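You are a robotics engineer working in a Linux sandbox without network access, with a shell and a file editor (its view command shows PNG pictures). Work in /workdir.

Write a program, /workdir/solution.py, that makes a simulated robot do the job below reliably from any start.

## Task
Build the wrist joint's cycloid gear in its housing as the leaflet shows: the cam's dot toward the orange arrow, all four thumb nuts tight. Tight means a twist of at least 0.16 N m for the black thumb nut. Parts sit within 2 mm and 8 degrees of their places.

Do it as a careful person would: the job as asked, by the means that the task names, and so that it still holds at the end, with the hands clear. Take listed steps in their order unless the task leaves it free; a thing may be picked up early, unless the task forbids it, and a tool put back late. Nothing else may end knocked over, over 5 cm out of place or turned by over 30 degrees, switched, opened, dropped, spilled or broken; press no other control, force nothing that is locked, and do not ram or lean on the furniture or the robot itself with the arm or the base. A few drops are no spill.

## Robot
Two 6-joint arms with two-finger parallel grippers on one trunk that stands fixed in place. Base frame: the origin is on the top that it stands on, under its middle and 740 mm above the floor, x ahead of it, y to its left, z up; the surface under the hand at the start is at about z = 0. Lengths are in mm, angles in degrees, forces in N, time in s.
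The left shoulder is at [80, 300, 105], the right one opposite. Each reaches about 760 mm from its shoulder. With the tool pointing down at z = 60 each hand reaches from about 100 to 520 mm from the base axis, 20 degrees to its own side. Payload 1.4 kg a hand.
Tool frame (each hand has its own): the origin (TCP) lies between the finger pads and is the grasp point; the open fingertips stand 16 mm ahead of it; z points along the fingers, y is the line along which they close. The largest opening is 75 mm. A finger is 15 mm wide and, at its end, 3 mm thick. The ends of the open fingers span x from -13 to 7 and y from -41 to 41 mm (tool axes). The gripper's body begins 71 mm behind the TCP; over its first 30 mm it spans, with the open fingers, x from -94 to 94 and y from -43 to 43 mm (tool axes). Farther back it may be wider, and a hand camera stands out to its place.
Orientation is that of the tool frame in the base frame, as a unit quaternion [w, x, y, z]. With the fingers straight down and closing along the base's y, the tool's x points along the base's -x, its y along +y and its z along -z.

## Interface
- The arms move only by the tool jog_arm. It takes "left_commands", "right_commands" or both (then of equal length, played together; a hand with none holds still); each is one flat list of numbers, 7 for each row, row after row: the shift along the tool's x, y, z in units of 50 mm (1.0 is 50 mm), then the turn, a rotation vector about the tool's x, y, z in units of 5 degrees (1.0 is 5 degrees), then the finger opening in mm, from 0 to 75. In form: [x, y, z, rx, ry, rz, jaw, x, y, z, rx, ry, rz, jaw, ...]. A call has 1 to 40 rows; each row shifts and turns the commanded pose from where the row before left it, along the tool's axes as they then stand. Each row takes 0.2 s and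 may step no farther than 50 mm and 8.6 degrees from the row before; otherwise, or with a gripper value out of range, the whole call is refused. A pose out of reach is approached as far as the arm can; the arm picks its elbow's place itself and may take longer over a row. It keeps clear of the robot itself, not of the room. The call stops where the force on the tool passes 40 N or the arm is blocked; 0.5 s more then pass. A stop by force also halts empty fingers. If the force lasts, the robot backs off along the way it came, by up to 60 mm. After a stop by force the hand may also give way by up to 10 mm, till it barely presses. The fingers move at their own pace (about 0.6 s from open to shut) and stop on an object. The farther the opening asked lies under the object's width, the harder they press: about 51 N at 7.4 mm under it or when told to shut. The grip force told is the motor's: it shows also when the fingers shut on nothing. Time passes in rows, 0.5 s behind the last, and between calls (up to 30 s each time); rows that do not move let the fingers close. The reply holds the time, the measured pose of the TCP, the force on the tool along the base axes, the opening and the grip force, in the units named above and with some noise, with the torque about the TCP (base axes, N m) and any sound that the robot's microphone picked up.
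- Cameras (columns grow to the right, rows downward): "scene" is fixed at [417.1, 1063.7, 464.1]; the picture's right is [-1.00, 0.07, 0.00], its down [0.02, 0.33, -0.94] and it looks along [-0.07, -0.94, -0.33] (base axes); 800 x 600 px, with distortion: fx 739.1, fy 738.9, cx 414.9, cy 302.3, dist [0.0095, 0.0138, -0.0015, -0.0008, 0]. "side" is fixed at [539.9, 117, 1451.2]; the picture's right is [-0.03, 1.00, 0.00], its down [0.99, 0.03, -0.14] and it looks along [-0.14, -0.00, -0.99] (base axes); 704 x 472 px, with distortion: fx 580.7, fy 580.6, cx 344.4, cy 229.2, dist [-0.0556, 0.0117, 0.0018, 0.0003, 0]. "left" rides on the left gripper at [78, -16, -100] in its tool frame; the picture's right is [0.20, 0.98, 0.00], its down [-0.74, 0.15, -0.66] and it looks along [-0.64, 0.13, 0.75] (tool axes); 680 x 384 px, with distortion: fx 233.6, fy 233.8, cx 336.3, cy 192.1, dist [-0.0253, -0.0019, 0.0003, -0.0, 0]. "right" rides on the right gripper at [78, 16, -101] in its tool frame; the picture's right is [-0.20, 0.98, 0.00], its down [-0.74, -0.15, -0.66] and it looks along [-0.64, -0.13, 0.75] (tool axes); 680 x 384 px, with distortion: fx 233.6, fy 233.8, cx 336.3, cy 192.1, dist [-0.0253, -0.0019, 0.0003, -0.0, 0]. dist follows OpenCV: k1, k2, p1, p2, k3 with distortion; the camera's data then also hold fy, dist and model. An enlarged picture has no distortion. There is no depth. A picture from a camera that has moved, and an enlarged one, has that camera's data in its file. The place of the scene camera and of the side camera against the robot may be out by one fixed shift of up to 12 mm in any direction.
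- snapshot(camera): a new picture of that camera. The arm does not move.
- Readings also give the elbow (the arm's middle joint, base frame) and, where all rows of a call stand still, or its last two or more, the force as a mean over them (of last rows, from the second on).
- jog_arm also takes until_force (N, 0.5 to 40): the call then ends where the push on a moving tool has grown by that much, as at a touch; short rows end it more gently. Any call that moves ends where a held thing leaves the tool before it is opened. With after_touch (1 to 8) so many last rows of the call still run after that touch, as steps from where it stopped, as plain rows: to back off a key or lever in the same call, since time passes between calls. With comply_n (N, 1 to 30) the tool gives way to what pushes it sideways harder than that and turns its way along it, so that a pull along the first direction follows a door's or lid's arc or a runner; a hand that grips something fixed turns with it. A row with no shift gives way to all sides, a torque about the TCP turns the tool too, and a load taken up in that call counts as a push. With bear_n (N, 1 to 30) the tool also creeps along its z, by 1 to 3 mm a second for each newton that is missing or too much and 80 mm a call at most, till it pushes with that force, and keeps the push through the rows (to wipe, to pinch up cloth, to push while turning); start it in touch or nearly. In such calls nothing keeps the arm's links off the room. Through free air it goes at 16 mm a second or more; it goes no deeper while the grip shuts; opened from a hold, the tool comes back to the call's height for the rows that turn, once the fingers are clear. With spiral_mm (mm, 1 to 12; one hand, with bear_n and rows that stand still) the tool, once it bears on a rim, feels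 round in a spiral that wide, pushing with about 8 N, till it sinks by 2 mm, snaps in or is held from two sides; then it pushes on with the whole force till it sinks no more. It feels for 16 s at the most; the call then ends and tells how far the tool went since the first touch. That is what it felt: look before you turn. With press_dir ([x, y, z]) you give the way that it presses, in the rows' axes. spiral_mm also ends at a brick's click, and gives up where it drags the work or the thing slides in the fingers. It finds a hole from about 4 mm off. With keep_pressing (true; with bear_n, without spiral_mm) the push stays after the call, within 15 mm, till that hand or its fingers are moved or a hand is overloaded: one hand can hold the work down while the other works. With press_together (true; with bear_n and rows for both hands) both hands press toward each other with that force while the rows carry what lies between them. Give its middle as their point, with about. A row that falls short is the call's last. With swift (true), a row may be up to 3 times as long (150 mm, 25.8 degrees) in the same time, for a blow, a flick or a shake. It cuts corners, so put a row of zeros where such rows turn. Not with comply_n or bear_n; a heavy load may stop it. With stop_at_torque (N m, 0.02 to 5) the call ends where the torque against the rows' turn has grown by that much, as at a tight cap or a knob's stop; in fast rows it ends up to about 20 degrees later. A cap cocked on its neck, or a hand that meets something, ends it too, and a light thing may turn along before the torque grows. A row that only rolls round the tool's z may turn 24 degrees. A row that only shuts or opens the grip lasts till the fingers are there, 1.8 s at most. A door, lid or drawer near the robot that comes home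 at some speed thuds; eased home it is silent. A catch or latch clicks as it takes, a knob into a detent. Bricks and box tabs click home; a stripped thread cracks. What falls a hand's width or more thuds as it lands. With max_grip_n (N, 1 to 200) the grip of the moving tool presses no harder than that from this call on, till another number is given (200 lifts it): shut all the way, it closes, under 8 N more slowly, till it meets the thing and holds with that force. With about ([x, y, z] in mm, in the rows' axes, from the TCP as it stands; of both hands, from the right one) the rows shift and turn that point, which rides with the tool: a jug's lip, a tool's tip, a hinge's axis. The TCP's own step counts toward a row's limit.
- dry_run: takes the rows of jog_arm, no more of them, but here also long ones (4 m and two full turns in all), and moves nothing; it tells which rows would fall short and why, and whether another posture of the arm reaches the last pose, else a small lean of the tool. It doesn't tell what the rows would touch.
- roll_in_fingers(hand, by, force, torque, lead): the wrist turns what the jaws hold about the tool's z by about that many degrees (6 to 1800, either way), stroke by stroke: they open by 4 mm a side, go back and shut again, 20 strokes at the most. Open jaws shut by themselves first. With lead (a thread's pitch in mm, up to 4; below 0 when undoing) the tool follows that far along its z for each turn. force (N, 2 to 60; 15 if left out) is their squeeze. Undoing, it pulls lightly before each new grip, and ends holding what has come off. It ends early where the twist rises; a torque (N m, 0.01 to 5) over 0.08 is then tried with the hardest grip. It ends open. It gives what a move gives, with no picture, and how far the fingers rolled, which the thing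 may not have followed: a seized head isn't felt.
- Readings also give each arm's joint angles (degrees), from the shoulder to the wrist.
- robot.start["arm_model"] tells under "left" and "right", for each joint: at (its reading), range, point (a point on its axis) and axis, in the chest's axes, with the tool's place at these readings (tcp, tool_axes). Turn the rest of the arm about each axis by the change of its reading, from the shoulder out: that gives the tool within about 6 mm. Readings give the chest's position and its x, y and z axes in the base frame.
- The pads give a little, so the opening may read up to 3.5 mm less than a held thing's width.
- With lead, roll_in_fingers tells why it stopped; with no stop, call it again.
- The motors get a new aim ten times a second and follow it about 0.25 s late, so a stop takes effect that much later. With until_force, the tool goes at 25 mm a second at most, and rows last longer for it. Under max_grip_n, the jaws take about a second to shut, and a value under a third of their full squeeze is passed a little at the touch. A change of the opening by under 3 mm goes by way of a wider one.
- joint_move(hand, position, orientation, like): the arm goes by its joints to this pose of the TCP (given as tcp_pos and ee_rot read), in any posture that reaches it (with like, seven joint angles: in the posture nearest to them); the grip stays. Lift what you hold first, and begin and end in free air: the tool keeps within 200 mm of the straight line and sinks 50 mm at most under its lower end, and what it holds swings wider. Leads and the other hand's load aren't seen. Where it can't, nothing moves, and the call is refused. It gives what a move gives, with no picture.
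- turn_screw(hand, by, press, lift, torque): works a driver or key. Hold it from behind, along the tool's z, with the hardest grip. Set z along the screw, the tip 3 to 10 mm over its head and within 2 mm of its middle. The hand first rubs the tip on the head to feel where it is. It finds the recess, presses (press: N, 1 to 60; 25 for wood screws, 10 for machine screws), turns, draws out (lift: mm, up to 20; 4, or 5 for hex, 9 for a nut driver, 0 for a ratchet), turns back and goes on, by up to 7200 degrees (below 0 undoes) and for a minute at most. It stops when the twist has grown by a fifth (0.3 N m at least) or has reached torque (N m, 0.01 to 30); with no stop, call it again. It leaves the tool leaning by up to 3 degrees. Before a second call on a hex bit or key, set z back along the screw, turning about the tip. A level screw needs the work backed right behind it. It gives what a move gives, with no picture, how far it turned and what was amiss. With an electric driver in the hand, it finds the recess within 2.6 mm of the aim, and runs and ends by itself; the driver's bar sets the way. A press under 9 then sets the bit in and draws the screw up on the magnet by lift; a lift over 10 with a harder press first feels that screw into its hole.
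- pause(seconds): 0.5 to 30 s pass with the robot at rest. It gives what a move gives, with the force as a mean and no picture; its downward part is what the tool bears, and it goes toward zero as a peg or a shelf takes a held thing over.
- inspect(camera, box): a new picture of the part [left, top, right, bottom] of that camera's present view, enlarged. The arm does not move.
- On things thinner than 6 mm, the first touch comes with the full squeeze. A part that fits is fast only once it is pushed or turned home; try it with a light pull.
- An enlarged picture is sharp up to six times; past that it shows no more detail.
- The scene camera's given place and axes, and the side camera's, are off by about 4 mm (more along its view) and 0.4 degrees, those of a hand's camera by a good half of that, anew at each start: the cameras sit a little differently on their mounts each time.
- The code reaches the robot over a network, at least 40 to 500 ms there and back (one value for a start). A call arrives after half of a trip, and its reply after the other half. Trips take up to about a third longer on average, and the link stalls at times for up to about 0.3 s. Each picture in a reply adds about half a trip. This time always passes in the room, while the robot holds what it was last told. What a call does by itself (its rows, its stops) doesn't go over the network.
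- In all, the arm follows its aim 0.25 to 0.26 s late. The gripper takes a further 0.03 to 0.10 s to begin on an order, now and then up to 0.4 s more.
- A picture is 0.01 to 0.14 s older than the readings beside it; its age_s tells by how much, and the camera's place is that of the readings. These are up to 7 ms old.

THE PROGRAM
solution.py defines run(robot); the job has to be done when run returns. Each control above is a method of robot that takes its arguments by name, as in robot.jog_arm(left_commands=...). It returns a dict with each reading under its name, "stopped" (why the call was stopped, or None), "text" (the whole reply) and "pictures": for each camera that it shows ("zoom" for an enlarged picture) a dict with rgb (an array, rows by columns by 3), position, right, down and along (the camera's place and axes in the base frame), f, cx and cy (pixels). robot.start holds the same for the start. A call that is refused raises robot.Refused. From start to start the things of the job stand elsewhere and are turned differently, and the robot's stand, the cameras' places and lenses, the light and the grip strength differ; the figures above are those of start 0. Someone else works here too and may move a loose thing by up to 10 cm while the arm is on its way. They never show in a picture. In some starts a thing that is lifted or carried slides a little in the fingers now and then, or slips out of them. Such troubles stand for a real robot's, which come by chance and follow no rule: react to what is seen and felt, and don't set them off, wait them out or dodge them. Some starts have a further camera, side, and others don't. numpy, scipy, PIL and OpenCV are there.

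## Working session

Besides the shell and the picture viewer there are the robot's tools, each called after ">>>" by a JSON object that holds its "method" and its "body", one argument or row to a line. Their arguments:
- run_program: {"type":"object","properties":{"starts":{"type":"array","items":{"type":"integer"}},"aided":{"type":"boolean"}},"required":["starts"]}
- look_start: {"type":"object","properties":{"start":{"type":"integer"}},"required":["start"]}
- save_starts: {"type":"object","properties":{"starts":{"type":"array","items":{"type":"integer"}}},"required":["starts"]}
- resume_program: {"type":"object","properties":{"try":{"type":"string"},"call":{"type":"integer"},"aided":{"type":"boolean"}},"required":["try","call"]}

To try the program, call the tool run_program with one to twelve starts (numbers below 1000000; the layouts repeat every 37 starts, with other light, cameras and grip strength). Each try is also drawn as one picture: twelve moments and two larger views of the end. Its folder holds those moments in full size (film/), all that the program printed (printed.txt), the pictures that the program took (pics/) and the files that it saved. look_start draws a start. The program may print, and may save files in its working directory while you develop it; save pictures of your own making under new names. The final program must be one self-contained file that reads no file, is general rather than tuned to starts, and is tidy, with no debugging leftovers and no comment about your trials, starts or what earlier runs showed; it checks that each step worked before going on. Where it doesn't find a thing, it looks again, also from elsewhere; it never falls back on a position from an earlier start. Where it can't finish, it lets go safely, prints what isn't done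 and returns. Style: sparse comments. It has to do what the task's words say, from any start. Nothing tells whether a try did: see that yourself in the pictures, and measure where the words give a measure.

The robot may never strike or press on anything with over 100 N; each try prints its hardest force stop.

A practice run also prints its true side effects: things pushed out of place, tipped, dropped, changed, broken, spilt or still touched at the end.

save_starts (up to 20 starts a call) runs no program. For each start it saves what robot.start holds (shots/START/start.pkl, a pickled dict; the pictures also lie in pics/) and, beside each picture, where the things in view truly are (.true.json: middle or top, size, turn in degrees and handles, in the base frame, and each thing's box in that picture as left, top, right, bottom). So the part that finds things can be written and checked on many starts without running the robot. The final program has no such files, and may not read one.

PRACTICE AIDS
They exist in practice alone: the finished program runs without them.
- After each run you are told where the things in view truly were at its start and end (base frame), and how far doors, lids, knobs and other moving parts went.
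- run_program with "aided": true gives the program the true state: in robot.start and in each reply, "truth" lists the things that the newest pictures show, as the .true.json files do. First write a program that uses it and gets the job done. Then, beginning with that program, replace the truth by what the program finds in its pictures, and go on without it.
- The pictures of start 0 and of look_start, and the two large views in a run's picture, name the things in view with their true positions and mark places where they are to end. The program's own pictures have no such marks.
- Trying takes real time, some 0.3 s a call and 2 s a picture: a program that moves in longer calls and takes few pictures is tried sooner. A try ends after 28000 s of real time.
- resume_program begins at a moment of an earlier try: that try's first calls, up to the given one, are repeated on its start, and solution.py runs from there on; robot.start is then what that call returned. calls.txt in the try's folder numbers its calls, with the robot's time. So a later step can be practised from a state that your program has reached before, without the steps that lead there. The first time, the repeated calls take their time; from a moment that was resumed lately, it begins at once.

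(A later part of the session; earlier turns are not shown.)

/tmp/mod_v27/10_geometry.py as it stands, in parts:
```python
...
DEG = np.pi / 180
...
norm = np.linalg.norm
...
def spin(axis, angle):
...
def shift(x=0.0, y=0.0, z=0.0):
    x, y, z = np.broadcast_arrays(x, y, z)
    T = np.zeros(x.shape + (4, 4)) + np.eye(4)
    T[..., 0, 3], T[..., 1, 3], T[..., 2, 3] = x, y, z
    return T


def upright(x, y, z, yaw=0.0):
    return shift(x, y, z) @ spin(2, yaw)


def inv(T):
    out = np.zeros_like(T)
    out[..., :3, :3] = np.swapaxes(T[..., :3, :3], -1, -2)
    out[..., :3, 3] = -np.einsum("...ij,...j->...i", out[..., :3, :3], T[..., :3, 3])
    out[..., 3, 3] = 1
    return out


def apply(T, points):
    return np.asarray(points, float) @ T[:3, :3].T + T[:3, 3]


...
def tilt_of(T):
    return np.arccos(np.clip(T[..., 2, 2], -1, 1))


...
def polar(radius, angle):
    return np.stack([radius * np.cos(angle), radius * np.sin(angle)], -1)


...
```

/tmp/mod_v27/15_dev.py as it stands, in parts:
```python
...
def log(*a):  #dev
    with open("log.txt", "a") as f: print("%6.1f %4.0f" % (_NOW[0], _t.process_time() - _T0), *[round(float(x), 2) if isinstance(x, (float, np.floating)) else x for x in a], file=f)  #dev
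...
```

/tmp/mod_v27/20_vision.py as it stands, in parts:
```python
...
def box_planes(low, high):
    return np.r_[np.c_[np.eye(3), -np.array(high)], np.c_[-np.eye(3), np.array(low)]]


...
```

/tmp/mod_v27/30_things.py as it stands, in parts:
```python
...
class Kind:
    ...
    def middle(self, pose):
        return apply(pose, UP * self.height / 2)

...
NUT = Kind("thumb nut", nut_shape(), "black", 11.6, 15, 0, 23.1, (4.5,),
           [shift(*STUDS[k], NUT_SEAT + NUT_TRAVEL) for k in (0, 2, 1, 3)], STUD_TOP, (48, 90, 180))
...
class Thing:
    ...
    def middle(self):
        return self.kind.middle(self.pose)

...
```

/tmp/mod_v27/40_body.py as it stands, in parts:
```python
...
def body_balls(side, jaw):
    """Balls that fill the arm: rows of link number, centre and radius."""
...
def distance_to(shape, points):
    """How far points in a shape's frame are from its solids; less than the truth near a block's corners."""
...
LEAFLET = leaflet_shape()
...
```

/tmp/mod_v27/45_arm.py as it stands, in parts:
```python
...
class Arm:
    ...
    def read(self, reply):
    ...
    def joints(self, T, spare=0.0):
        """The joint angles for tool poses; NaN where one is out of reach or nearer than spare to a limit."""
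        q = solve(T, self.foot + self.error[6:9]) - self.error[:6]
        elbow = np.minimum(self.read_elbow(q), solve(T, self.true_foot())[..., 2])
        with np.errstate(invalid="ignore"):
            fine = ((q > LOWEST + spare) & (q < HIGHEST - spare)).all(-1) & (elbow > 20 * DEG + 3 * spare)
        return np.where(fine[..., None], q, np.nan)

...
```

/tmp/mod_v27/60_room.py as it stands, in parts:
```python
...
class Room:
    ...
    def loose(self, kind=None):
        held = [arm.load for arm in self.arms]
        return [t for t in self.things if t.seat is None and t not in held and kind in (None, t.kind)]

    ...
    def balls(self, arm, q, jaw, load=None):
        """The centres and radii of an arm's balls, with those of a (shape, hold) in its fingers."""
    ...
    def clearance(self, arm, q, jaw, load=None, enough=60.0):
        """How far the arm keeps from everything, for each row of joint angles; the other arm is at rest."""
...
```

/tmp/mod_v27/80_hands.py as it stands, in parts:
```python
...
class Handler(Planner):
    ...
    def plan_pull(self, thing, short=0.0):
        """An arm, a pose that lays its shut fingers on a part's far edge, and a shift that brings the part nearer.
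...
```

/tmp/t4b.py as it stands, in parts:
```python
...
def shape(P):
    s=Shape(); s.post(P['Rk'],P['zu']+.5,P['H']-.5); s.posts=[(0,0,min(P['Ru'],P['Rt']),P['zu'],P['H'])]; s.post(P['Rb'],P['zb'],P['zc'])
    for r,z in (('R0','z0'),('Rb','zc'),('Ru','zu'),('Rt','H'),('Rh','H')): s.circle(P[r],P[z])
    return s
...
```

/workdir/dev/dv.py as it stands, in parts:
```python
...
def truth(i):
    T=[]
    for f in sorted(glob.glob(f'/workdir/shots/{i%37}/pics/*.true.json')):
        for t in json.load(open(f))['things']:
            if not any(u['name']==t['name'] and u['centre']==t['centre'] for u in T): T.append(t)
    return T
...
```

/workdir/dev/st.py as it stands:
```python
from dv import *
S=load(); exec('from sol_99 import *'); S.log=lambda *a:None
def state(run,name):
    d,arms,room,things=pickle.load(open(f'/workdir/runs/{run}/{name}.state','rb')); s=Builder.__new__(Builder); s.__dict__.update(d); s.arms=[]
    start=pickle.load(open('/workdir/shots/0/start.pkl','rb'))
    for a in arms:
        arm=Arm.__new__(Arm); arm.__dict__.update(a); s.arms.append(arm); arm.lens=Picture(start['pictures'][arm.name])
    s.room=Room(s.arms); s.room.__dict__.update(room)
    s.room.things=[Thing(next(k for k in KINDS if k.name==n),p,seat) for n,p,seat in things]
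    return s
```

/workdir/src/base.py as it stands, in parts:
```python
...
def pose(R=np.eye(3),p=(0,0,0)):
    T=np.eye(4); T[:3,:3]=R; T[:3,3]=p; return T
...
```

```bash
cd /workdir && sed -n 60,119p mod/40_body.py | grep -n -i -A6 "leaflet" | head -40; cat > /tmp/t1.py <<'E'
import sys; sys.path.insert(0,'/workdir/dev')
from st import *
s=state('027_start133','cover')
t=max(s.room.loose(NUT),key=lambda t:t.pose[0,3]); arm=s.arms[1]; s.room.things=[x for x in s.room.things if x.seat is not None or x is t]
print(t.middle(), norm(t.middle()-arm.foot), 'in leaflet', apply(inv(s.room.leaflet),t.middle()),'in housing',apply(inv(s.room.housing),t.middle()), distance_to(LEAFLET,apply(inv(s.room.leaflet),t.middle()[None])))
print(s.plan_pull(t))
lf=s.room.leaflet; s.room.leaflet=shift(z=-1000)@lf; p=s.plan_pull(t); print(p and (180-tilt_of(p[1])/DEG,p[2], arm.joints(p[1])/DEG))
E
python3 /tmp/t1.py; ls runs/027_start133/pics/*.png | grep -v zoom | tail -3
```

```text
30:def leaflet_shape():
31:    """The leaflet on its stand; the origin is the middle of its lower edge."""
32-    shape = Shape()
33-    slope = np.array([0, np.sin(30 * DEG), np.cos(30 * DEG)])
34-    corners = [np.array([x, 0, 3]) + slope * up for x, up in ((-210, 0), (210, 0), (210, 297), (-210, 297))]
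35-    for k in range(4):
36-        shape.line(corners[k - 1], corners[k], 8.0)
37-    shape.blocks.append(np.r_[box_planes([-209, 0, -5], [209, 175, 258]), [[0, -slope[2], slope[1], -1.0]]])
--
48:LEAFLET = leaflet_shape()
49:LEAFLET_PLACE = shift(0, 145, -PLATE_HEIGHT)
50-WALL = solid(boxes=[([-2000, 362, -100], [2000, 900, 2000])])
51-POLE = [(solid([(0, 0, 54, 0, 50), (0, 0, 44, 0, 115)]), np.eye(4)),
52-        (solid([(0, 0, 26, 0, 900)]), shift(-4, 0, 100) @ spin(1, -18.6 * DEG))]
53-ARM_FOOT = solid([(0, 0, 44, 0, 60), (5, 0, 56, 55, 150)], [([-38, -103, -5], [38, 103, 4])])
54-BODY_BOXES = solid(boxes=[([-40, -40, 0], [40, 40, 115])]
55-                   + [([22, y - 103, 0], [98, y + 103, 65]) for y in (-300, 300)])
[ 779.11 -119.84    7.5 ] 741.3680924743215 in leaflet [271.85 153.63   6.01] in housing [271.85 301.95 -48.5 ] [62.85]
None
(np.float64(67.00000000000001), array([-74.3 , -41.29,   0.  ]), array([ 15.88,  68.89,  52.54, -11.98,  -9.63, -91.21]))
runs/027_start133/pics/988_right.png
runs/027_start133/pics/992_right.png
runs/027_start133/pics/997_right.png
```

```bash
cd /workdir && cat > /tmp/t7.py <<'E'
import sys; sys.path.insert(0,'/workdir/dev')
from st import *
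s=state('027_start133','cover')
t=max(s.room.loose(NUT),key=lambda t:t.pose[0,3]); arm=s.arms[1]; s.room.things=[x for x in s.room.things if x.seat is not None]
m=t.middle(); out=np.arctan2(*(m-arm.foot)[1::-1])
H,P,R=np.array(list(product(range(-20,81,4),range(34,86,3),range(-110,111,10)))).T
for short in (-12,-6,0,6,12,20,30):
    tip=np.r_[m[:2]+polar(-short,out),14]
    T=upright(*tip,out+H*DEG)@spin(1,np.pi-P*DEG)@upright(0,0,-16,R*DEG)
    q=arm.joints(T,0.5*DEG); ok=np.nonzero(~np.isnan(q).any(1))[0]
    c=np.concatenate([s.room.clearance(arm,q[k],0,enough=30) for k in np.array_split(ok,20)])
    b=np.argsort(-c)[:3]; print(short,len(ok),(c>1.5).sum(),[(int(H[ok[k]]),int(P[ok[k]]),int(R[ok[k]]),round(float(c[k]),1)) for k in b], q[ok[b[0]]]/DEG)
E
python3 /tmp/t7.py; sed -n '/^def leaflet_shape/,/^LEAFLET =/p' mod/40_body.py;  python3 mont.py v/a.png 2 0.9 $(ls runs/027_start133/pics/*right.png | tail -4)
```

```text
-12 1917 0 [(44, 76, -90, -9.9), (44, 79, -80, -13.8), (40, 76, -90, -13.8)] [   5.69   77.88   41.19  -10.52  -50.49 -104.72]
-6 2224 0 [(44, 76, -90, -10.7), (44, 76, -80, -11.0), (44, 73, -90, -11.1)] [   5.59   75.37   46.35  -13.14  -50.58 -104.78]
0 2512 0 [(48, 76, -80, -8.6), (48, 76, -90, -9.9), (44, 76, -90, -13.7)] [  4.68  76.36  41.83  -6.96 -55.07 -98.07]
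6 2779 0 [(48, 76, -90, -10.7), (48, 76, -80, -10.7), (48, 73, -80, -11.1)] [   4.46   74.22   47.95  -10.81  -55.27 -108.24]
12 3054 0 [(52, 76, -80, -8.6), (52, 76, -90, -9.9), (48, 76, -90, -13.7)] [   3.63   75.62   42.36   -3.16  -59.58 -102.34]
20 3393 0 [(28, 73, 90, -9.4), (28, 76, 90, -10.0), (52, 76, -80, -11.2)] [  2.74  75.78  43.56 -11.54 -37.58  79.3 ]
30 3823 0 [(28, 64, 100, -1.0), (28, 67, 90, -1.5), (28, 70, 90, -1.5)] [  3.03  73.03  41.69   3.67 -34.7   83.12]
def leaflet_shape():
    """The leaflet on its stand; the origin is the middle of its lower edge."""
    shape = Shape()
    slope = np.array([0, np.sin(30 * DEG), np.cos(30 * DEG)])
    corners = [np.array([x, 0, 3]) + slope * up for x, up in ((-210, 0), (210, 0), (210, 297), (-210, 297))]
    for k in range(4):
        shape.line(corners[k - 1], corners[k], 8.0)
    shape.blocks.append(np.r_[box_planes([-209, 0, -5], [209, 175, 258]), [[0, -slope[2], slope[1], -1.0]]])
    return shape


def solid(posts=(), boxes=()):
    shape = Shape()
    shape.posts, shape.blocks = list(posts), [box_planes(*box) for box in boxes]
    return shape


FINGERTIPS = fingertip_shape()
LEAFLET = leaflet_shape()
```

View /workdir/v/a.png

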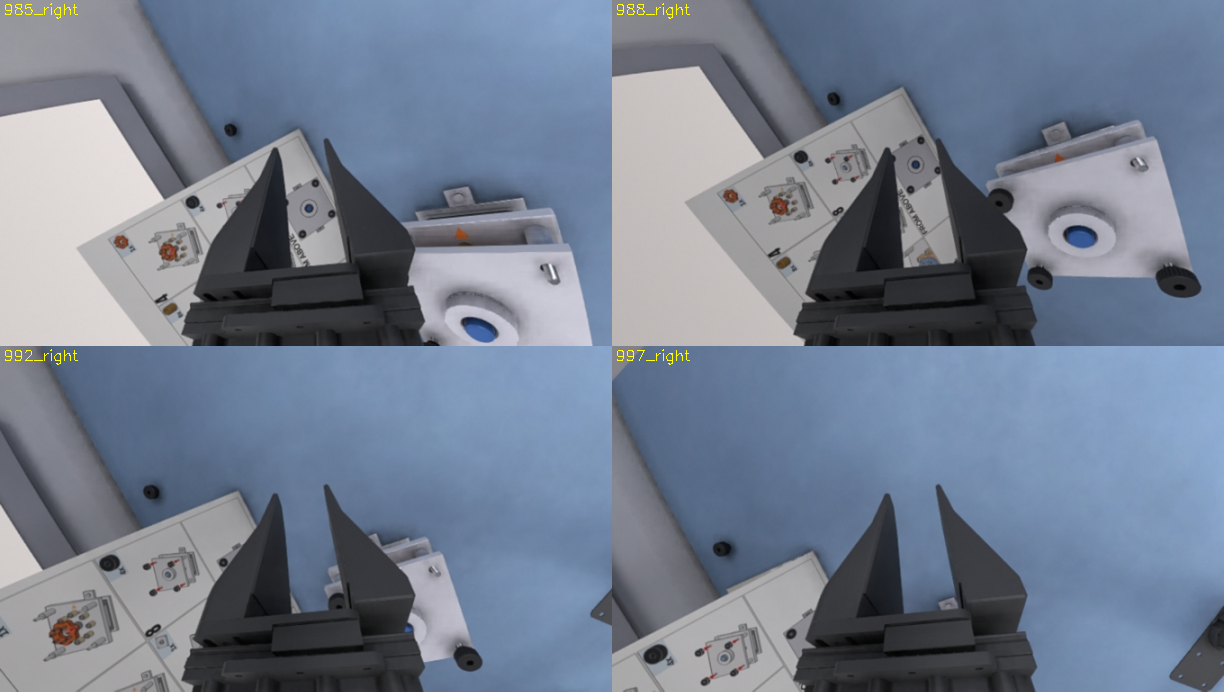

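```bash
cd /workdir && cat > /tmp/stat.py <<'E'
import glob,re,sys,collections,numpy as np
run=sys.argv[1]; lv=[]
for f in sorted(glob.glob(f'/workdir/runs/{run}_*/log.txt')):
    L=open(f).read().split('\n'); c=collections.Counter(); last=None
    for l in L:
        w=l.split()
        if len(w)<3: continue
        if w[2] in('STUCK','LOST'): c[w[2][:2]+':'+w[3][:4]]+=1
        if w[2] in('SLID','put','hook','astray','fallen'): c[w[2]]+=1
        if w[2]=='width' and float(w[4])<20: c['miss']+=1
        if w[2]=='NUT':
            if w[-1]=='True' and float(w[3])<1.8: lv.append(float(w[3]))
            elif w[-1]=='True': c['falsetight']+=1
    print(f.split('start')[1][:-8],L[-2].split()[:2],' '.join(f'{k}={v}' for k,v in sorted(c.items())))
print('levels',np.round(np.percentile(lv,[0,10,50,90,100]),1))
E
python3 /tmp/stat.py 027; python3 - <<'E'
import sys; sys.path.insert(0,'/workdir/dev')
from dv import *
print([(i,sum('nut' in t['name'] for t in truth(i))) for i in range(37) if sum('nut' in t['name'] for t in truth(i))<4])
E
```

```text
112 ['1619.3', '206'] 
113 ['1927.3', '261'] put=4
114 ['1972.7', '254'] ST:disc=3 ST:roll=1 put=2
115 ['2042.6', '259'] LO:roll=1 ST:cam=1 ST:thum=1 put=1
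117 ['1971.2', '248'] LO:roll=1 ST:disc=1 ST:roll=1 ST:thum=1 put=4
123 ['2418.6', '357'] LO:roll=1 SLID=1 ST:cam=1 ST:disc=1 ST:roll=2 ST:thum=1 hook=10 put=6
124 ['1962.8', '271'] LO:bear=1 LO:thum=1 SLID=1 ST:cam=4 ST:disc=1 ST:flan=2 put=2
127 ['2069.8', '230'] LO:roll=1 ST:disc=1 ST:flan=1 ST:thum=1 put=1
130 ['2020.1', '271'] LO:bear=1 LO:roll=2 ST:roll=9 ST:thum=1 put=5
131 ['1782.2', '309'] ST:disc=1 put=1
133 ['1205.1', '457'] LO:flan=1 LO:roll=1 LO:thum=40 SLID=1 ST:disc=2 ST:roll=1 ST:thum=2 put=3
135 ['2343.3', '261'] LO:bear=1 LO:flan=1 LO:thum=1 ST:cove=1 ST:disc=2 ST:roll=1 miss=1 put=4
levels [-0.8 -0.6 -0.1  0.4  1. ]
[(0, 3), (1, 3), (2, 3), (3, 3), (4, 3), (5, 3), (6, 3), (7, 3), (8, 3), (9, 3), (10, 3), (11, 3), (12, 3), (13, 3), (14, 3), (15, 3), (16, 3), (17, 3), (18, 3), (19, 3), (20, 3), (21, 3), (22, 3), (23, 3), (24, 3), (25, 3), (26, 3), (27, 3), (28, 3), (29, 3), (30, 3), (31, 3), (32, 3), (33, 3), (34, 3), (35, 3), (36, 3)]
```

```bash
cd /workdir && cat > /tmp/t7.py <<'E'
import sys; sys.path.insert(0,'/workdir/dev')
from st import *
s=state('027_start133','cover')
slope = np.array([0, np.sin(30 * DEG), np.cos(30 * DEG)])
LEAFLET.blocks=[np.r_[box_planes([-210, 0, -5], [210, 160, 260]), [[0, -slope[2], slope[1], -1.0],[0, slope[2], -slope[1], -5.0]]], box_planes([-210,0,-5],[210,150,4])]
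t=max(s.room.loose(NUT),key=lambda t:t.pose[0,3]); arm=s.arms[1]; s.room.things=[x for x in s.room.things if x.seat is not None]
m=t.middle(); out=np.arctan2(*(m-arm.foot)[1::-1])
H,P,R=np.array(list(product(range(-20,81,4),range(34,86,3),range(-110,111,10)))).T
for short in (-12,-6,0,6,12,20):
    tip=np.r_[m[:2]+polar(-short,out),15]
    T=upright(*tip,out+H*DEG)@spin(1,np.pi-P*DEG)@upright(0,0,-16,R*DEG)
    q=arm.joints(T,0.5*DEG); ok=np.nonzero(~np.isnan(q).any(1))[0]
    c=np.concatenate([s.room.clearance(arm,q[k],0,enough=30) for k in np.array_split(ok,20)])
    b=np.argsort(-c)[:3]; print(short,len(ok),(c>1.5).sum(),[(int(H[ok[k]]),int(P[ok[k]]),int(R[ok[k]]),round(float(c[k]),1)) for k in b], q[ok[b[0]]]/DEG)
    cen,rad,link=s.room.balls(arm,q[ok[b[:1]]],0); L=apply(inv(s.room.leaflet),cen[0]); d=distance_to(LEAFLET,L)-rad; k=np.argsort(d)[:2]
    print('    ',[(body_balls(-1,0)[j].round().tolist(),L[j].round().tolist(),round(float(d[j]))) for j in k],'table',round((cen[0,:,2]-rad).min()))
E
python3 /tmp/t7.py; sed -n '/^def distance_to/,/^def /p' mod/*.py | head -20; ls runs/027_start133/film | head -3;  python3 - <<'E'
import cv2,glob
fs=sorted(glob.glob('/workdir/shots/22/pics/*.png')); print(fs)
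ims=[cv2.imread(f) for f in fs if 'scene' in f or 'side' in f]
import numpy as np
H=600; cv2.imwrite('/workdir/v/a.png',np.hstack([cv2.resize(i,None,fx=H/i.shape[0],fy=H/i.shape[0]) for i in ims]))
E
```

```text
-12 1912 26 [(4, 64, 90, 7.0), (4, 64, 80, 6.7), (8, 70, 60, 6.6)] [ 9.13 71.15 45.24 -4.   -8.28 88.84]
     [([4.0, 0.0, 0.0, 0.0, 40.0], [246.0, -2.0, 94.0], 8), ([6.0, 0.0, 5.0, -112.0, 10.0], [229.0, 63.0, 74.0], 9)] table 12
-6 2221 16 [(4, 64, 90, 3.9), (4, 64, 80, 3.8), (4, 61, 90, 3.8)] [ 9.08 68.86 49.87 -6.33 -8.33 88.82]
     [([6.0, 20.0, 8.0, -112.0, 10.0], [208.0, 67.0, 77.0], 5), ([6.0, 0.0, 5.0, -112.0, 10.0], [226.0, 58.0, 74.0], 6)] table 12
0 2512 0 [(4, 64, 80, 0.2), (4, 61, 70, 0.2), (0, 55, 100, 0.1)] [ 9.14 67.22 51.56 -6.38 -8.27 78.85]
     [([6.0, 20.0, 8.0, -112.0, 10.0], [203.0, 61.0, 73.0], 1), ([6.0, 0.0, 5.0, -112.0, 10.0], [222.0, 53.0, 74.0], 2)] table 12
6 2776 0 [(0, 55, 100, -2.9), (0, 55, 90, -3.0), (8, 55, 110, -3.4)] [ 10.22  66.21  48.6    6.35  -3.36 100.51]
     [([4.0, 0.0, 0.0, 35.0, 36.0], [244.0, 19.0, 92.0], -2), ([6.0, 0.0, 5.0, -112.0, 10.0], [219.0, 60.0, 91.0], -1)] table 13
12 3048 0 [(0, 49, 110, -4.4), (0, 52, 100, -5.0), (8, 52, 110, -5.6)] [ 10.42  67.19  42.98  16.99  -2.93 110.28]
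     [([6.0, 20.0, 8.0, -112.0, 10.0], [208.0, 76.0, 108.0], -3), ([4.0, 0.0, 0.0, 35.0, 36.0], [241.0, 18.0, 99.0], -3)] table 12
20 3389 0 [(-4, 46, 110, -7.3), (52, 76, -80, -8.2), (52, 73, -80, -8.5)] [ 11.4   65.47  44.    20.61   0.8  113.58]
     [([6.0, 0.0, 5.0, -112.0, 10.0], [214.0, 62.0, 106.0], -6), ([6.0, 20.0, 8.0, -112.0, 10.0], [202.0, 77.0, 113.0], -4)] table 13
def distance_to(shape, points):
    """How far points in a shape's frame are from its solids; less than the truth near a block's corners."""
    nearest = np.full(len(points), np.inf)
    for x, y, radius, bottom, top in shape.posts:
        out = np.hypot(points[:, 0] - x, points[:, 1] - y) - radius
        over = np.maximum(bottom - points[:, 2], points[:, 2] - top)
        nearest = np.minimum(nearest, np.hypot(out.clip(0), over.clip(0)) + np.maximum(out, over).clip(None, 0))
    for planes in shape.blocks:
        nearest = np.minimum(nearest, (points @ planes[:, :3].T + planes[:, 3]).max(1))
    return nearest


def leaflet_shape():
00_0s.png
01_41s.png
02_91s.png
['/workdir/shots/22/pics/000_left.png', '/workdir/shots/22/pics/000_right.png', '/workdir/shots/22/pics/000_scene.png', '/workdir/shots/22/pics/000_side.png']
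```

```bash
cd /workdir && wc -l mod/*.py && cat mod/90_job.py
```

```text
   101 mod/10_geometry.py
    21 mod/15_dev.py
   258 mod/20_vision.py
   182 mod/30_things.py
   119 mod/40_body.py
   239 mod/45_arm.py
    87 mod/50_sight.py
   140 mod/60_room.py
   436 mod/70_eyes.py
   191 mod/75_plan.py
   249 mod/80_hands.py
   228 mod/85_fitting.py
   138 mod/90_job.py
  2389 total
# ---------------------------------------------------------------- the job

class Builder(Fitter):
    def handle(self, plan, seat):
        thing = plan.thing
        thing.misses += 1
        if self.pick(plan):
            thing.misses = 0
            if not (plan.direct and self.set_in(plan.arm, seat)):
                self.lift(plan.arm)
                self.put_down(plan.arm)
        elif thing.misses > 3 and thing in self.room.things:
            self.lose(thing)

    def work_on(self, kind, seat):
        """Takes one step toward filling a seat."""
        room = self.room
        if self.fallen:
            return self.search_gear(self.fallen.pop())
        self.survey(lambda: room.loose(kind), 10)
        if not room.loose(kind):
            self.dismissed, self.fallen = [], [kind]
            raise Trouble(f"no {kind.name} is to be seen")
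        plan = Plan()
        things = sorted(room.loose(kind), key=lambda t: (t.on_table(), norm(t.middle() - room.housing[:3, 3])))
        for thing in things:
            plan = cheapest(plan, self.plan(thing, seat))
            if plan.cost < 12 or (np.isfinite(plan.cost) and not thing.on_table()):
                break
        log("PLAN", kind.name, seat, plan.cost, plan.direct, plan.spare)  #dev
        if np.isfinite(plan.cost):
            return self.handle(plan, seat)
        for thing in things:
            if min(norm(arm.foot - thing.middle()) for arm in self.arms) > 600:
                pull = self.plan_pull(thing)
                if pull:
                    return self.pull_near(thing, *pull)
            for other in room.loose():
                if other is not thing and norm(other.middle() - thing.middle()) < other.kind.radius + 75:
                    plan = cheapest(plan, self.plan_move(other))
        if not np.isfinite(plan.cost):
            for thing in things:
                self.lose(thing)
            raise Trouble(f"no {kind.name} can be got at")
        self.handle(plan, seat)

    def clear_nuts_from_housing(self):
        """Moves away the nuts that could hardly be got at once the cover is on."""
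        room = self.room
        self.survey(lambda: len(room.loose(NUT)) >= len(NUT.seats), 6)
        for thing in room.loose(NUT):
            if thing in room.things and norm(thing.middle() - room.housing[:3, 3]) < 190:
                room.things.append(Thing(COVER, room.housing @ COVER.seats[0], 0))
                later = self.plan_move(thing).cost
                room.things.pop()
                plan = self.plan_move(thing)
                if later > plan.cost + 3:
                    self.handle(plan, None)

    def lift(self, arm):
        """Raises the hand till it, and what it holds, is clear of things nearby."""
        for rise in (40, 25, 12):
            if self.room.clearance(arm, arm.q, max(arm.jaw, arm.width), arm.cargo())[0] > 8:
                return
            if not np.isnan(arm.joints(shift(z=rise) @ arm.tool())).any():
                arm.nudge(shift(z=rise) @ arm.tool())

    def recover(self):
        """Gets both hands empty and into free air."""
        for arm in self.arms:
            if arm.load:
                with suppress(Trouble):
                    arm.grip(arm.jaw)
                if not arm.holds():
                    thing, arm.load = arm.load, None
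                    thing.pose = arm.tool() @ arm.hold
                    self.lose(thing)
            elif arm.width > arm.jaw + 2:
                arm.grip(arm.width + SPARE_OPENING)
            self.lift(arm)
            if arm.load:
                self.put_down(arm)

    def attempt(self, step):
        """Clears up after any earlier mishap and runs a step; tells whether it went through."""
        try:
            self.recover()
            step()
            return True
        except Trouble as trouble:
            print(f"Mishap: {trouble}.")
            log("TROUBLE", trouble)  #dev
            return False

    def persist(self, step, done, tries):
        for _ in range(tries):
            if done():
                return
            self.attempt(step)
        if not done():
            raise Trouble("it did not work in several tries")

    def fill(self, kind):
        for seat in range(len(kind.seats)):
            self.persist(lambda: self.work_on(kind, seat), lambda: any(t.seat == seat for t in self.room.built(kind)), 40)

    def build(self):
        self.survey(lambda: not self.missing(), 14)
        _save(self, "survey")  #dev
        for kind in KINDS:
            if kind is COVER:
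                self.attempt(self.clear_nuts_from_housing)
            self.fill(kind)
            _save(self, kind.name.split()[-1])  #dev
        for nut in self.room.built(NUT):
            self.persist(lambda: self.tighten(nut), lambda: nut.tight, 4)

    def stand_back(self):
        for arm in self.arms:
            self.go(arm, arm.rest)

    def undone(self):
        left = [f"{len(kind.seats) - len(self.room.built(kind))} x {kind.name} not set in"
                for kind in KINDS if len(self.room.built(kind)) < len(kind.seats)]
        loose = len(NUT.seats) - sum(nut.tight for nut in self.room.built(NUT))
        return left + [f"{loose} x thumb nut not tight"] * bool(loose)


def run(robot):
    builder = Builder(robot)
    try:
        builder.set_up()
        builder.build()
    except Trouble as trouble:
        print(f"Stopping: {trouble}.")
    any(builder.attempt(builder.stand_back) for _ in range(3))
    print("Not done: " + ", ".join(builder.undone()) + "." if builder.undone() else "The gear is built.")
```

View /workdir/v/a.png

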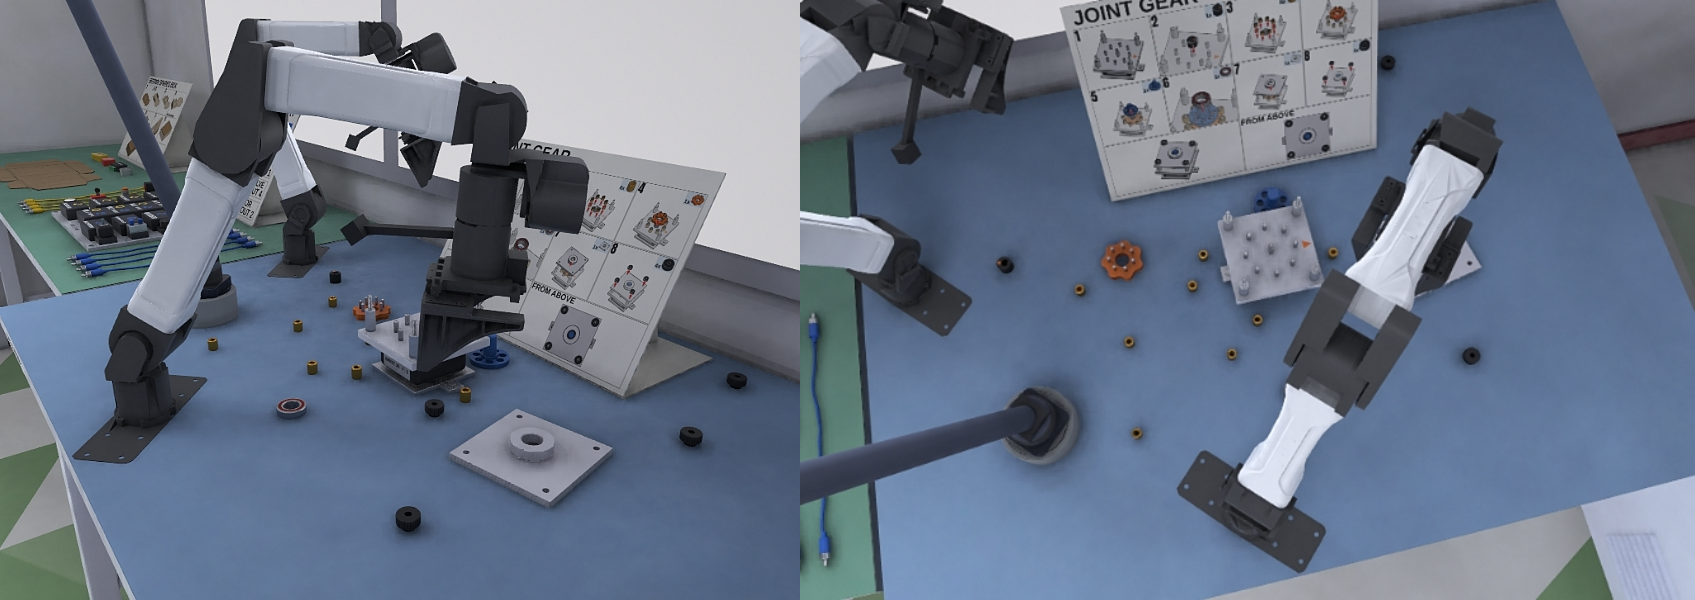

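```bash
cd /workdir && cat mod/10_geometry.py mod/40_body.py mod/60_room.py
```

```text
"""Builds the cycloid gear: cam, rollers, disc, flange, bearing, cover and four thumb nuts.

The arms are calibrated on the housing with their own cameras. Every part is found by colour, measured
by fitting its edges, checked in the fingers, set in with a light push and looked at again afterwards.
Lengths are in mm and angles in radians; poses are 4 x 4 matrices.
"""
from contextlib import suppress
from copy import copy
from dataclasses import dataclass
from itertools import product

import cv2
import numpy as np
from scipy.linalg import block_diag
from scipy.sparse.csgraph import dijkstra
from scipy.spatial.transform import Rotation

DEG = np.pi / 180
UP = np.array([0.0, 0.0, 1.0])
norm = np.linalg.norm


class Trouble(Exception):
    """A step did not work out."""


# ---------------------------------------------------------------- geometry

def spin(axis, angle):
    angle = np.asarray(angle, float)
    i, j = (axis + 1) % 3, (axis + 2) % 3
    T = np.zeros(angle.shape + (4, 4))
    T[..., axis, axis] = T[..., 3, 3] = 1
    T[..., i, i] = T[..., j, j] = np.cos(angle)
    T[..., j, i] = np.sin(angle)
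    T[..., i, j] = -np.sin(angle)
    return T


def shift(x=0.0, y=0.0, z=0.0):
    x, y, z = np.broadcast_arrays(x, y, z)
    T = np.zeros(x.shape + (4, 4)) + np.eye(4)
    T[..., 0, 3], T[..., 1, 3], T[..., 2, 3] = x, y, z
    return T


def upright(x, y, z, yaw=0.0):
    return shift(x, y, z) @ spin(2, yaw)


def inv(T):
    out = np.zeros_like(T)
    out[..., :3, :3] = np.swapaxes(T[..., :3, :3], -1, -2)
    out[..., :3, 3] = -np.einsum("...ij,...j->...i", out[..., :3, :3], T[..., :3, 3])
    out[..., 3, 3] = 1
    return out


def apply(T, points):
    return np.asarray(points, float) @ T[:3, :3].T + T[:3, 3]


def motion(step):
    """The pose for a rotation vector and a shift."""
    T = shift(*step[3:6])
    T[:3, :3] = cv2.Rodrigues(np.array(step[:3], float))[0]
    return T


def step_of(T):
    return np.r_[Rotation.from_matrix(T[:3, :3]).as_rotvec(), T[:3, 3]]


def unit(v):
    return v / (norm(v, axis=-1, keepdims=True) + 1e-12)


def wrap(angle, period=2 * np.pi):
    return (angle + period / 2) % period - period / 2


def yaw_of(T):
    return np.arctan2(T[..., 1, 0] - T[..., 0, 1], T[..., 0, 0] + T[..., 1, 1])


def tilt_of(T):
    return np.arccos(np.clip(T[..., 2, 2], -1, 1))


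def levelled(pose):
    return upright(*pose[:3, 3], yaw_of(pose))


def polar(radius, angle):
    return np.stack([radius * np.cos(angle), radius * np.sin(angle)], -1)


def ring_of(count, radius, first=0.0):
    return polar(radius, first + np.arange(count) * 2 * np.pi / count)


# ---------------------------------------------------------------- the robot's body

LINKS = [(2, (0, 0, 0)), (1, (20, 0, 105)), (1, (0, 0, 264)), (1, (-60, 0, 245)), (0, (0, 0, 74)), (2, (0, 0, 35.3))]
FLANGE_TO_TCP = (44, 0, 131)
LOWEST = np.array([-140, -80, 12, -87, -70, -116]) * DEG
HIGHEST = np.array([140, 115, 170, 87, 70, 116]) * DEG
READY = np.array([0, -35, 100, 85, 0, 0]) * DEG
# A finger at steps along the tool's z: how far it flares toward -x and how thick it is.
FINGER = [(16, -5.5, 3), (9, -11, 4), (2, -16.5, 5.5), (-9, -25, 7.5), (-20, -35, 11), (-31, -45, 16), (-43, -61, 21),
          (-55, -94, 27)]


def frames(q, base):
    """The poses of the six links and of the tool, stacked on the third axis from the end."""
    T, out = shift(*base), []
    for k, (axis, offset) in enumerate(LINKS):
        T = T @ shift(*offset) @ spin(axis, q[..., k])
        out.append(T)
    return np.stack(out + [T @ shift(*FLANGE_TO_TCP)], -3)


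def solve(T, base):
    """The joint angles for tool poses, with the elbow up; NaN where out of reach."""
    wrist = (T @ shift(-44, 0, -166.3))[..., :3, 3] - base
    turn = np.arctan2(wrist[..., 1], wrist[..., 0])
    M = spin(2, -turn) @ T
    swing = np.arcsin(np.clip(-M[..., 1, 2], -1, 1))
    pitch = np.arctan2(M[..., 0, 2], M[..., 2, 2]) % (2 * np.pi)
    roll = yaw_of(spin(0, -swing) @ spin(1, -pitch) @ M)
    out, up = norm(wrist[..., :2], axis=-1) - 20 - 74 * np.sin(pitch), wrist[..., 2] - 105 - 74 * np.cos(pitch)
    upper, fore = 264.0, np.hypot(245, 60)
    cosine = (out ** 2 + up ** 2 - upper ** 2 - fore ** 2) / (2 * upper * fore)
    bend = np.arccos(np.where(abs(cosine) <= 1, cosine, np.nan))
    shoulder = np.arctan2(out, up) - np.arctan2(fore * np.sin(bend), upper + fore * np.cos(bend))
    elbow = bend + np.arctan2(60, 245)
    return np.stack([turn, shoulder, elbow, pitch - shoulder - elbow, swing, roll], -1)


def body_balls(side, jaw):
    """Balls that fill the arm: rows of link number, centre and radius."""
    balls = [(1, 0, 0, z, 44) for z in (130, 195, 264)] + [(2, -45, 0, 50, 46)]
    balls += [(2, -60, 0, z, 42) for z in (105, 150, 200, 245)]
    balls += [(3, 0, 0, 35, 38), (3, -55, 0, 74, 45), (4, 0, 0, 0, 40), (4, 0, 0, 35, 36)]
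    balls += [(6, -44, 0, -105, 36), (6, -80, 0, -102, 20), (6, 86, -18 * side, -109, 19)]
    balls += [(6, x, -side * (x + 40) / 8, -112, 10) for x in (0, 20, 40, 60)]
    balls += [(6, x, y, -80, 18) for x in (-80, -42, -5) for y in (-30, 30)]
    for z, flare, thick in FINGER:
        radius = thick / 2
        for x in np.linspace(flare + radius, 7 - radius, 4):
            balls += [(6, x, way * (jaw / 2 + radius), min(z, 16 - radius), radius) for way in (-1, 1)]
    return np.array(balls, float)


def hand_shape(jaw):
    """What the hand hides from its own camera, in the tool's frame."""
    shape = Shape()
    shape.blocks.append(box_planes([-96, -jaw / 2 - 40, -92], [13, jaw / 2 + 40, -60]))
    for (z0, x0, t0), (z1, x1, t1) in zip([FINGER[k] for k in (0, 3, 5)], [FINGER[k] for k in (3, 5, 7)]):
        for way in (-1, 1):
            flare, back = unit(np.array([z1 - z0, 0, x0 - x1])), unit(np.array([0, way * (z0 - z1), t1 - t0]))
            shape.blocks.append(np.array([
                [1, 0, 0, -8], [0, 0, 1, -z0 - 1], [0, 0, -1, z1 - 6], [0, -way, 0, jaw / 2 - 0.3],
                [*flare, -flare @ (x0, 0, z0) - 1], [*back, -back @ (0, way * (jaw / 2 + t0), z0) - 1]]))
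    return shape


def fingertip_shape():
    """The outlines of the wide open fingertips, in the tool's frame."""
    shape = Shape()
    for way in (-1, 1):
        for a, b in (((6.5, 40.3, 14), (6.5, 44.1, -7)), ((-5.5, 37.8, 14), (-26.4, 38.8, -7)),
                     ((5, 37.5, 13.8), (-3, 37.5, 13.8)), ((6.7, 38.1, 13.8), (6.7, 40.2, 13.8))):
            shape.line(np.multiply(a, (1, way, 1)), np.multiply(b, (1, way, 1)), 1.2)
    return shape


def distance_to(shape, points):
    """How far points in a shape's frame are from its solids; less than the truth near a block's corners."""
    nearest = np.full(len(points), np.inf)
    for x, y, radius, bottom, top in shape.posts:
        out = np.hypot(points[:, 0] - x, points[:, 1] - y) - radius
        over = np.maximum(bottom - points[:, 2], points[:, 2] - top)
        nearest = np.minimum(nearest, np.hypot(out.clip(0), over.clip(0)) + np.maximum(out, over).clip(None, 0))
    for planes in shape.blocks:
        nearest = np.minimum(nearest, (points @ planes[:, :3].T + planes[:, 3]).max(1))
    return nearest


def leaflet_shape():
    """The leaflet on its stand; the origin is the middle of its lower edge."""
    shape = Shape()
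    slope = np.array([0, np.sin(30 * DEG), np.cos(30 * DEG)])
    corners = [np.array([x, 0, 3]) + slope * up for x, up in ((-210, 0), (210, 0), (210, 297), (-210, 297))]
    for k in range(4):
        shape.line(corners[k - 1], corners[k], 8.0)
    shape.blocks.append(np.r_[box_planes([-209, 0, -5], [209, 175, 258]), [[0, -slope[2], slope[1], -1.0]]])
    return shape


def solid(posts=(), boxes=()):
    shape = Shape()
    shape.posts, shape.blocks = list(posts), [box_planes(*box) for box in boxes]
    return shape


FINGERTIPS = fingertip_shape()
LEAFLET = leaflet_shape()
LEAFLET_PLACE = shift(0, 145, -PLATE_HEIGHT)
WALL = solid(boxes=[([-2000, 362, -100], [2000, 900, 2000])])
POLE = [(solid([(0, 0, 54, 0, 50), (0, 0, 44, 0, 115)]), np.eye(4)),
        (solid([(0, 0, 26, 0, 900)]), shift(-4, 0, 100) @ spin(1, -18.6 * DEG))]
ARM_FOOT = solid([(0, 0, 44, 0, 60), (5, 0, 56, 55, 150)], [([-38, -103, -5], [38, 103, 4])])
BODY_BOXES = solid(boxes=[([-40, -40, 0], [40, 40, 115])]
                   + [([22, y - 103, 0], [98, y + 103, 65]) for y in (-300, 300)])
HOUSING_FOOT = solid(boxes=[([-58, -58, -56], [58, 58, -49]), ([-77, -12, -56], [77, 12, -45])])
PLATE_MARGIN = solid(boxes=[([-67, -67, -13], [67, 67, -1])])
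HOUSING_BULK = solid([(0, 0, 46, 0, 27)] + [(*stud, 8, 0, 52) for stud in STUDS], [([-64, -64, -56], [64, 64, 1])])


# ---------------------------------------------------------------- what stands where

class Room:
    def __init__(self, arms):
        self.arms = arms
        self.housing = None
        self.leaflet = None
        self.things = []

    def loose(self, kind=None):
        held = [arm.load for arm in self.arms]
        return [t for t in self.things if t.seat is None and t not in held and kind in (None, t.kind)]

    def built(self, kind=None):
        return [t for t in self.things if t.seat is not None and kind in (None, t.kind)]

    def balls(self, arm, q, jaw, load=None):
        """The centres and radii of an arm's balls, with those of a (shape, hold) in its fingers."""
        balls = body_balls(arm.side, jaw)
        if load:
            points = apply(load[1], load[0].samples[::5, :3])
            balls = np.r_[balls, np.c_[np.full(len(points), 6), points, np.ones(len(points))]]
        links = arm.frames(q)[:, :, :3]
        centres = np.empty((len(q), len(balls), 3))
        for link in range(1, 7):
            own = balls[:, 0] == link
            centres[:, own] = balls[own, 1:4] @ links[:, link, :, :3].swapaxes(1, 2) + links[:, link, None, :, 3]
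        return centres, balls[:, 4], balls[:, 0]

    def arm_bulk(self, arm, links=range(7)):
        centres, radii, link = self.balls(arm, arm.q[None], arm.width)
        return solid([(x, y, r, z - r, z + r) for (x, y, z), r, k in zip(centres[0], radii, link)
                      if r > 9 and k in links])

    def fixtures(self):
        """The solids that stay put, each with its pose and the berth to give it."""
        found = [(shape, pose, 10) for shape, pose in POLE]
        found += [(ARM_FOOT, shift(*arm.true_foot()[:2]), 4) for arm in self.arms]
        if self.housing is not None:
            found += [(WALL, self.housing, 5), (HOUSING_FOOT, self.housing, 0)]
            unseen = [self.housing @ LEAFLET_PLACE @ shift(x, -10) for x in (-70, 70)]
            found += [(LEAFLET, pose, 1) for pose in (unseen if self.leaflet is None else [self.leaflet])]
        return found

    def screens(self, arm, but=None, near=None, parts=True):
        """What may hide a thing from an arm's camera, besides its own hand; near a point, only what stands there."""
        found = [(shape, pose) for shape, pose, _ in self.fixtures()]
        if near is None:
            found += [(self.arm_bulk(other, range(3 if other is arm else 7)), np.eye(4)) for other in self.arms]
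        found += [(t.kind.shape, t.pose) for t in self.things if parts and t is not but and t is not arm.load
                  and (near is None or norm(t.middle() - near) < 150 + t.kind.radius)]
        if arm.load and arm.load is not but:
            found.append((arm.load.kind.shape, arm.held_pose()))
        if self.housing is not None and but is not HOUSING:
            found += [(HOUSING, self.housing), (PLATE_MARGIN, self.housing)]
        return found

    def clearance(self, arm, q, jaw, load=None, enough=60.0):
        """How far the arm keeps from everything, for each row of joint angles; the other arm is at rest."""
        centres, radii, link = self.balls(arm, np.atleast_2d(q), jaw, load)
        gaps = np.minimum(centres[..., 2] - radii, enough)
        solids = [(shape, pose, berth, None) for shape, pose, berth in self.fixtures()]
        solids += [(t.kind.shape, t.pose, 0, t.kind.radius + t.kind.height) for t in self.things if t is not arm.load]
        if self.housing is not None:
            solids.append((HOUSING, self.housing, 0, 105))
        for shape, pose, berth, bound in solids:
            if bound:
                near = norm(centres - pose[:3, 3], axis=-1) - radii - bound < gaps.min(1, keepdims=True)
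            else:
                near = np.broadcast_to(radii > 3 if shape is WALL else link > 1, gaps.shape)
            rows, columns = np.nonzero(near)
            if len(rows):
                away = distance_to(shape, apply(inv(pose), centres[near])) - radii[columns] - berth
                gaps[near] = np.minimum(gaps[near], away)
        big = radii > 7
        other = self.arms[arm is self.arms[0]]
        there, sizes, _ = self.balls(other, other.rest[None], 75)
        for mine, theirs, size, berth in ((big, there[:, sizes > 7], sizes[sizes > 7], 20),
                                          (big & (link == 6), centres[:, link < 3], radii[link < 3], 0)):
            apart = norm(centres[:, mine, None] - theirs[:, None], axis=-1) - radii[mine, None] - size - berth
            gaps[:, mine] = np.minimum(gaps[:, mine], apart.min(-1))
        return gaps.min(1)

    def crowding(self, arm, q, jaw):
        """How deep the hand comes into the space that the robot keeps free round its own body."""
        centres, radii, link = self.balls(arm, q, jaw)
        hand = centres[:, link == 6]
        gaps = distance_to(BODY_BOXES, hand.reshape(-1, 3)).reshape(hand.shape[:2]) - radii[link == 6]
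        return (17 - gaps.min(1)).clip(0)

    def route(self, arm, goal, berth, rng):
        """Corners of a short way in joint space that keeps a berth, less only near its ends."""
        load, jaw = arm.cargo(), max(arm.jaw, arm.width)
        ends = np.array([arm.aimed(), goal])
        end_gaps = self.clearance(arm, ends, jaw, load)
        end_tools = arm.tool(ends)
        weights = np.array([1, 1, 0.8, 0.7, 0.6, 0.5])

        def free(q):
            away = norm(arm.tool(q)[:, None, :3, 3] - end_tools[:, :3, 3], axis=-1)
            needed = np.minimum(berth, (end_gaps - 1 - 0.15 * end_gaps.clip(0) + 0.08 * away).min(1))
            return self.clearance(arm, q, jaw, load, enough=berth + 1) >= needed

        def passable(a, b):
            return free(np.linspace(a, b, 3 + int(norm((b - a) * weights) / DEG / 1.2))).all()

        if passable(*ends):
            return ends[1:]
        raised = np.vstack([arm.joints(shift(z=rise) @ end_tools @ spin(1, -lean * DEG))
                            for rise, lean in ((30, 0), (60, 0), (60, 12), (110, 15), (170, 30))])
        nodes = np.r_[ends, raised[~np.isnan(raised[:, 0])]]
        checked = {}
        for spread in (0.1, 0.25, 0.5):
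            blend = rng.random((40, 1))
            extra = ends[0] + blend * (ends[1] - ends[0])
            extra[:, 1:4] += rng.random((40, 1)) * (READY[1:4] - extra[:, 1:4])
            extra = np.clip(extra + rng.normal(0, spread, extra.shape), LOWEST, HIGHEST)
            extra = extra[(arm.strain(extra) < 0.5) & (extra[:, 1:4].sum(1) < 3.6)]
            nodes = np.r_[nodes, extra[free(extra)]]
            lengths = norm((nodes[:, None] - nodes) * weights, axis=-1) + 0.05
            for _ in range(60):
                for edge, good in checked.items():
                    if not good:
                        lengths[edge] = lengths[edge[::-1]] = np.inf
                before = dijkstra(lengths, indices=1, return_predecessors=True)[1]
                if before[0] < 0:
                    break
                way = [0]
                while way[-1] != 1:
                    way.append(before[way[-1]])
                for edge in zip(way, way[1:]):
                    if edge not in checked:
                        checked[edge] = passable(*nodes[list(edge)])
                    if not checked[edge]:
                        break
                else:
                    return nodes[way[1:]]
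        raise Trouble(f"no free way for the {arm.name} arm")
```

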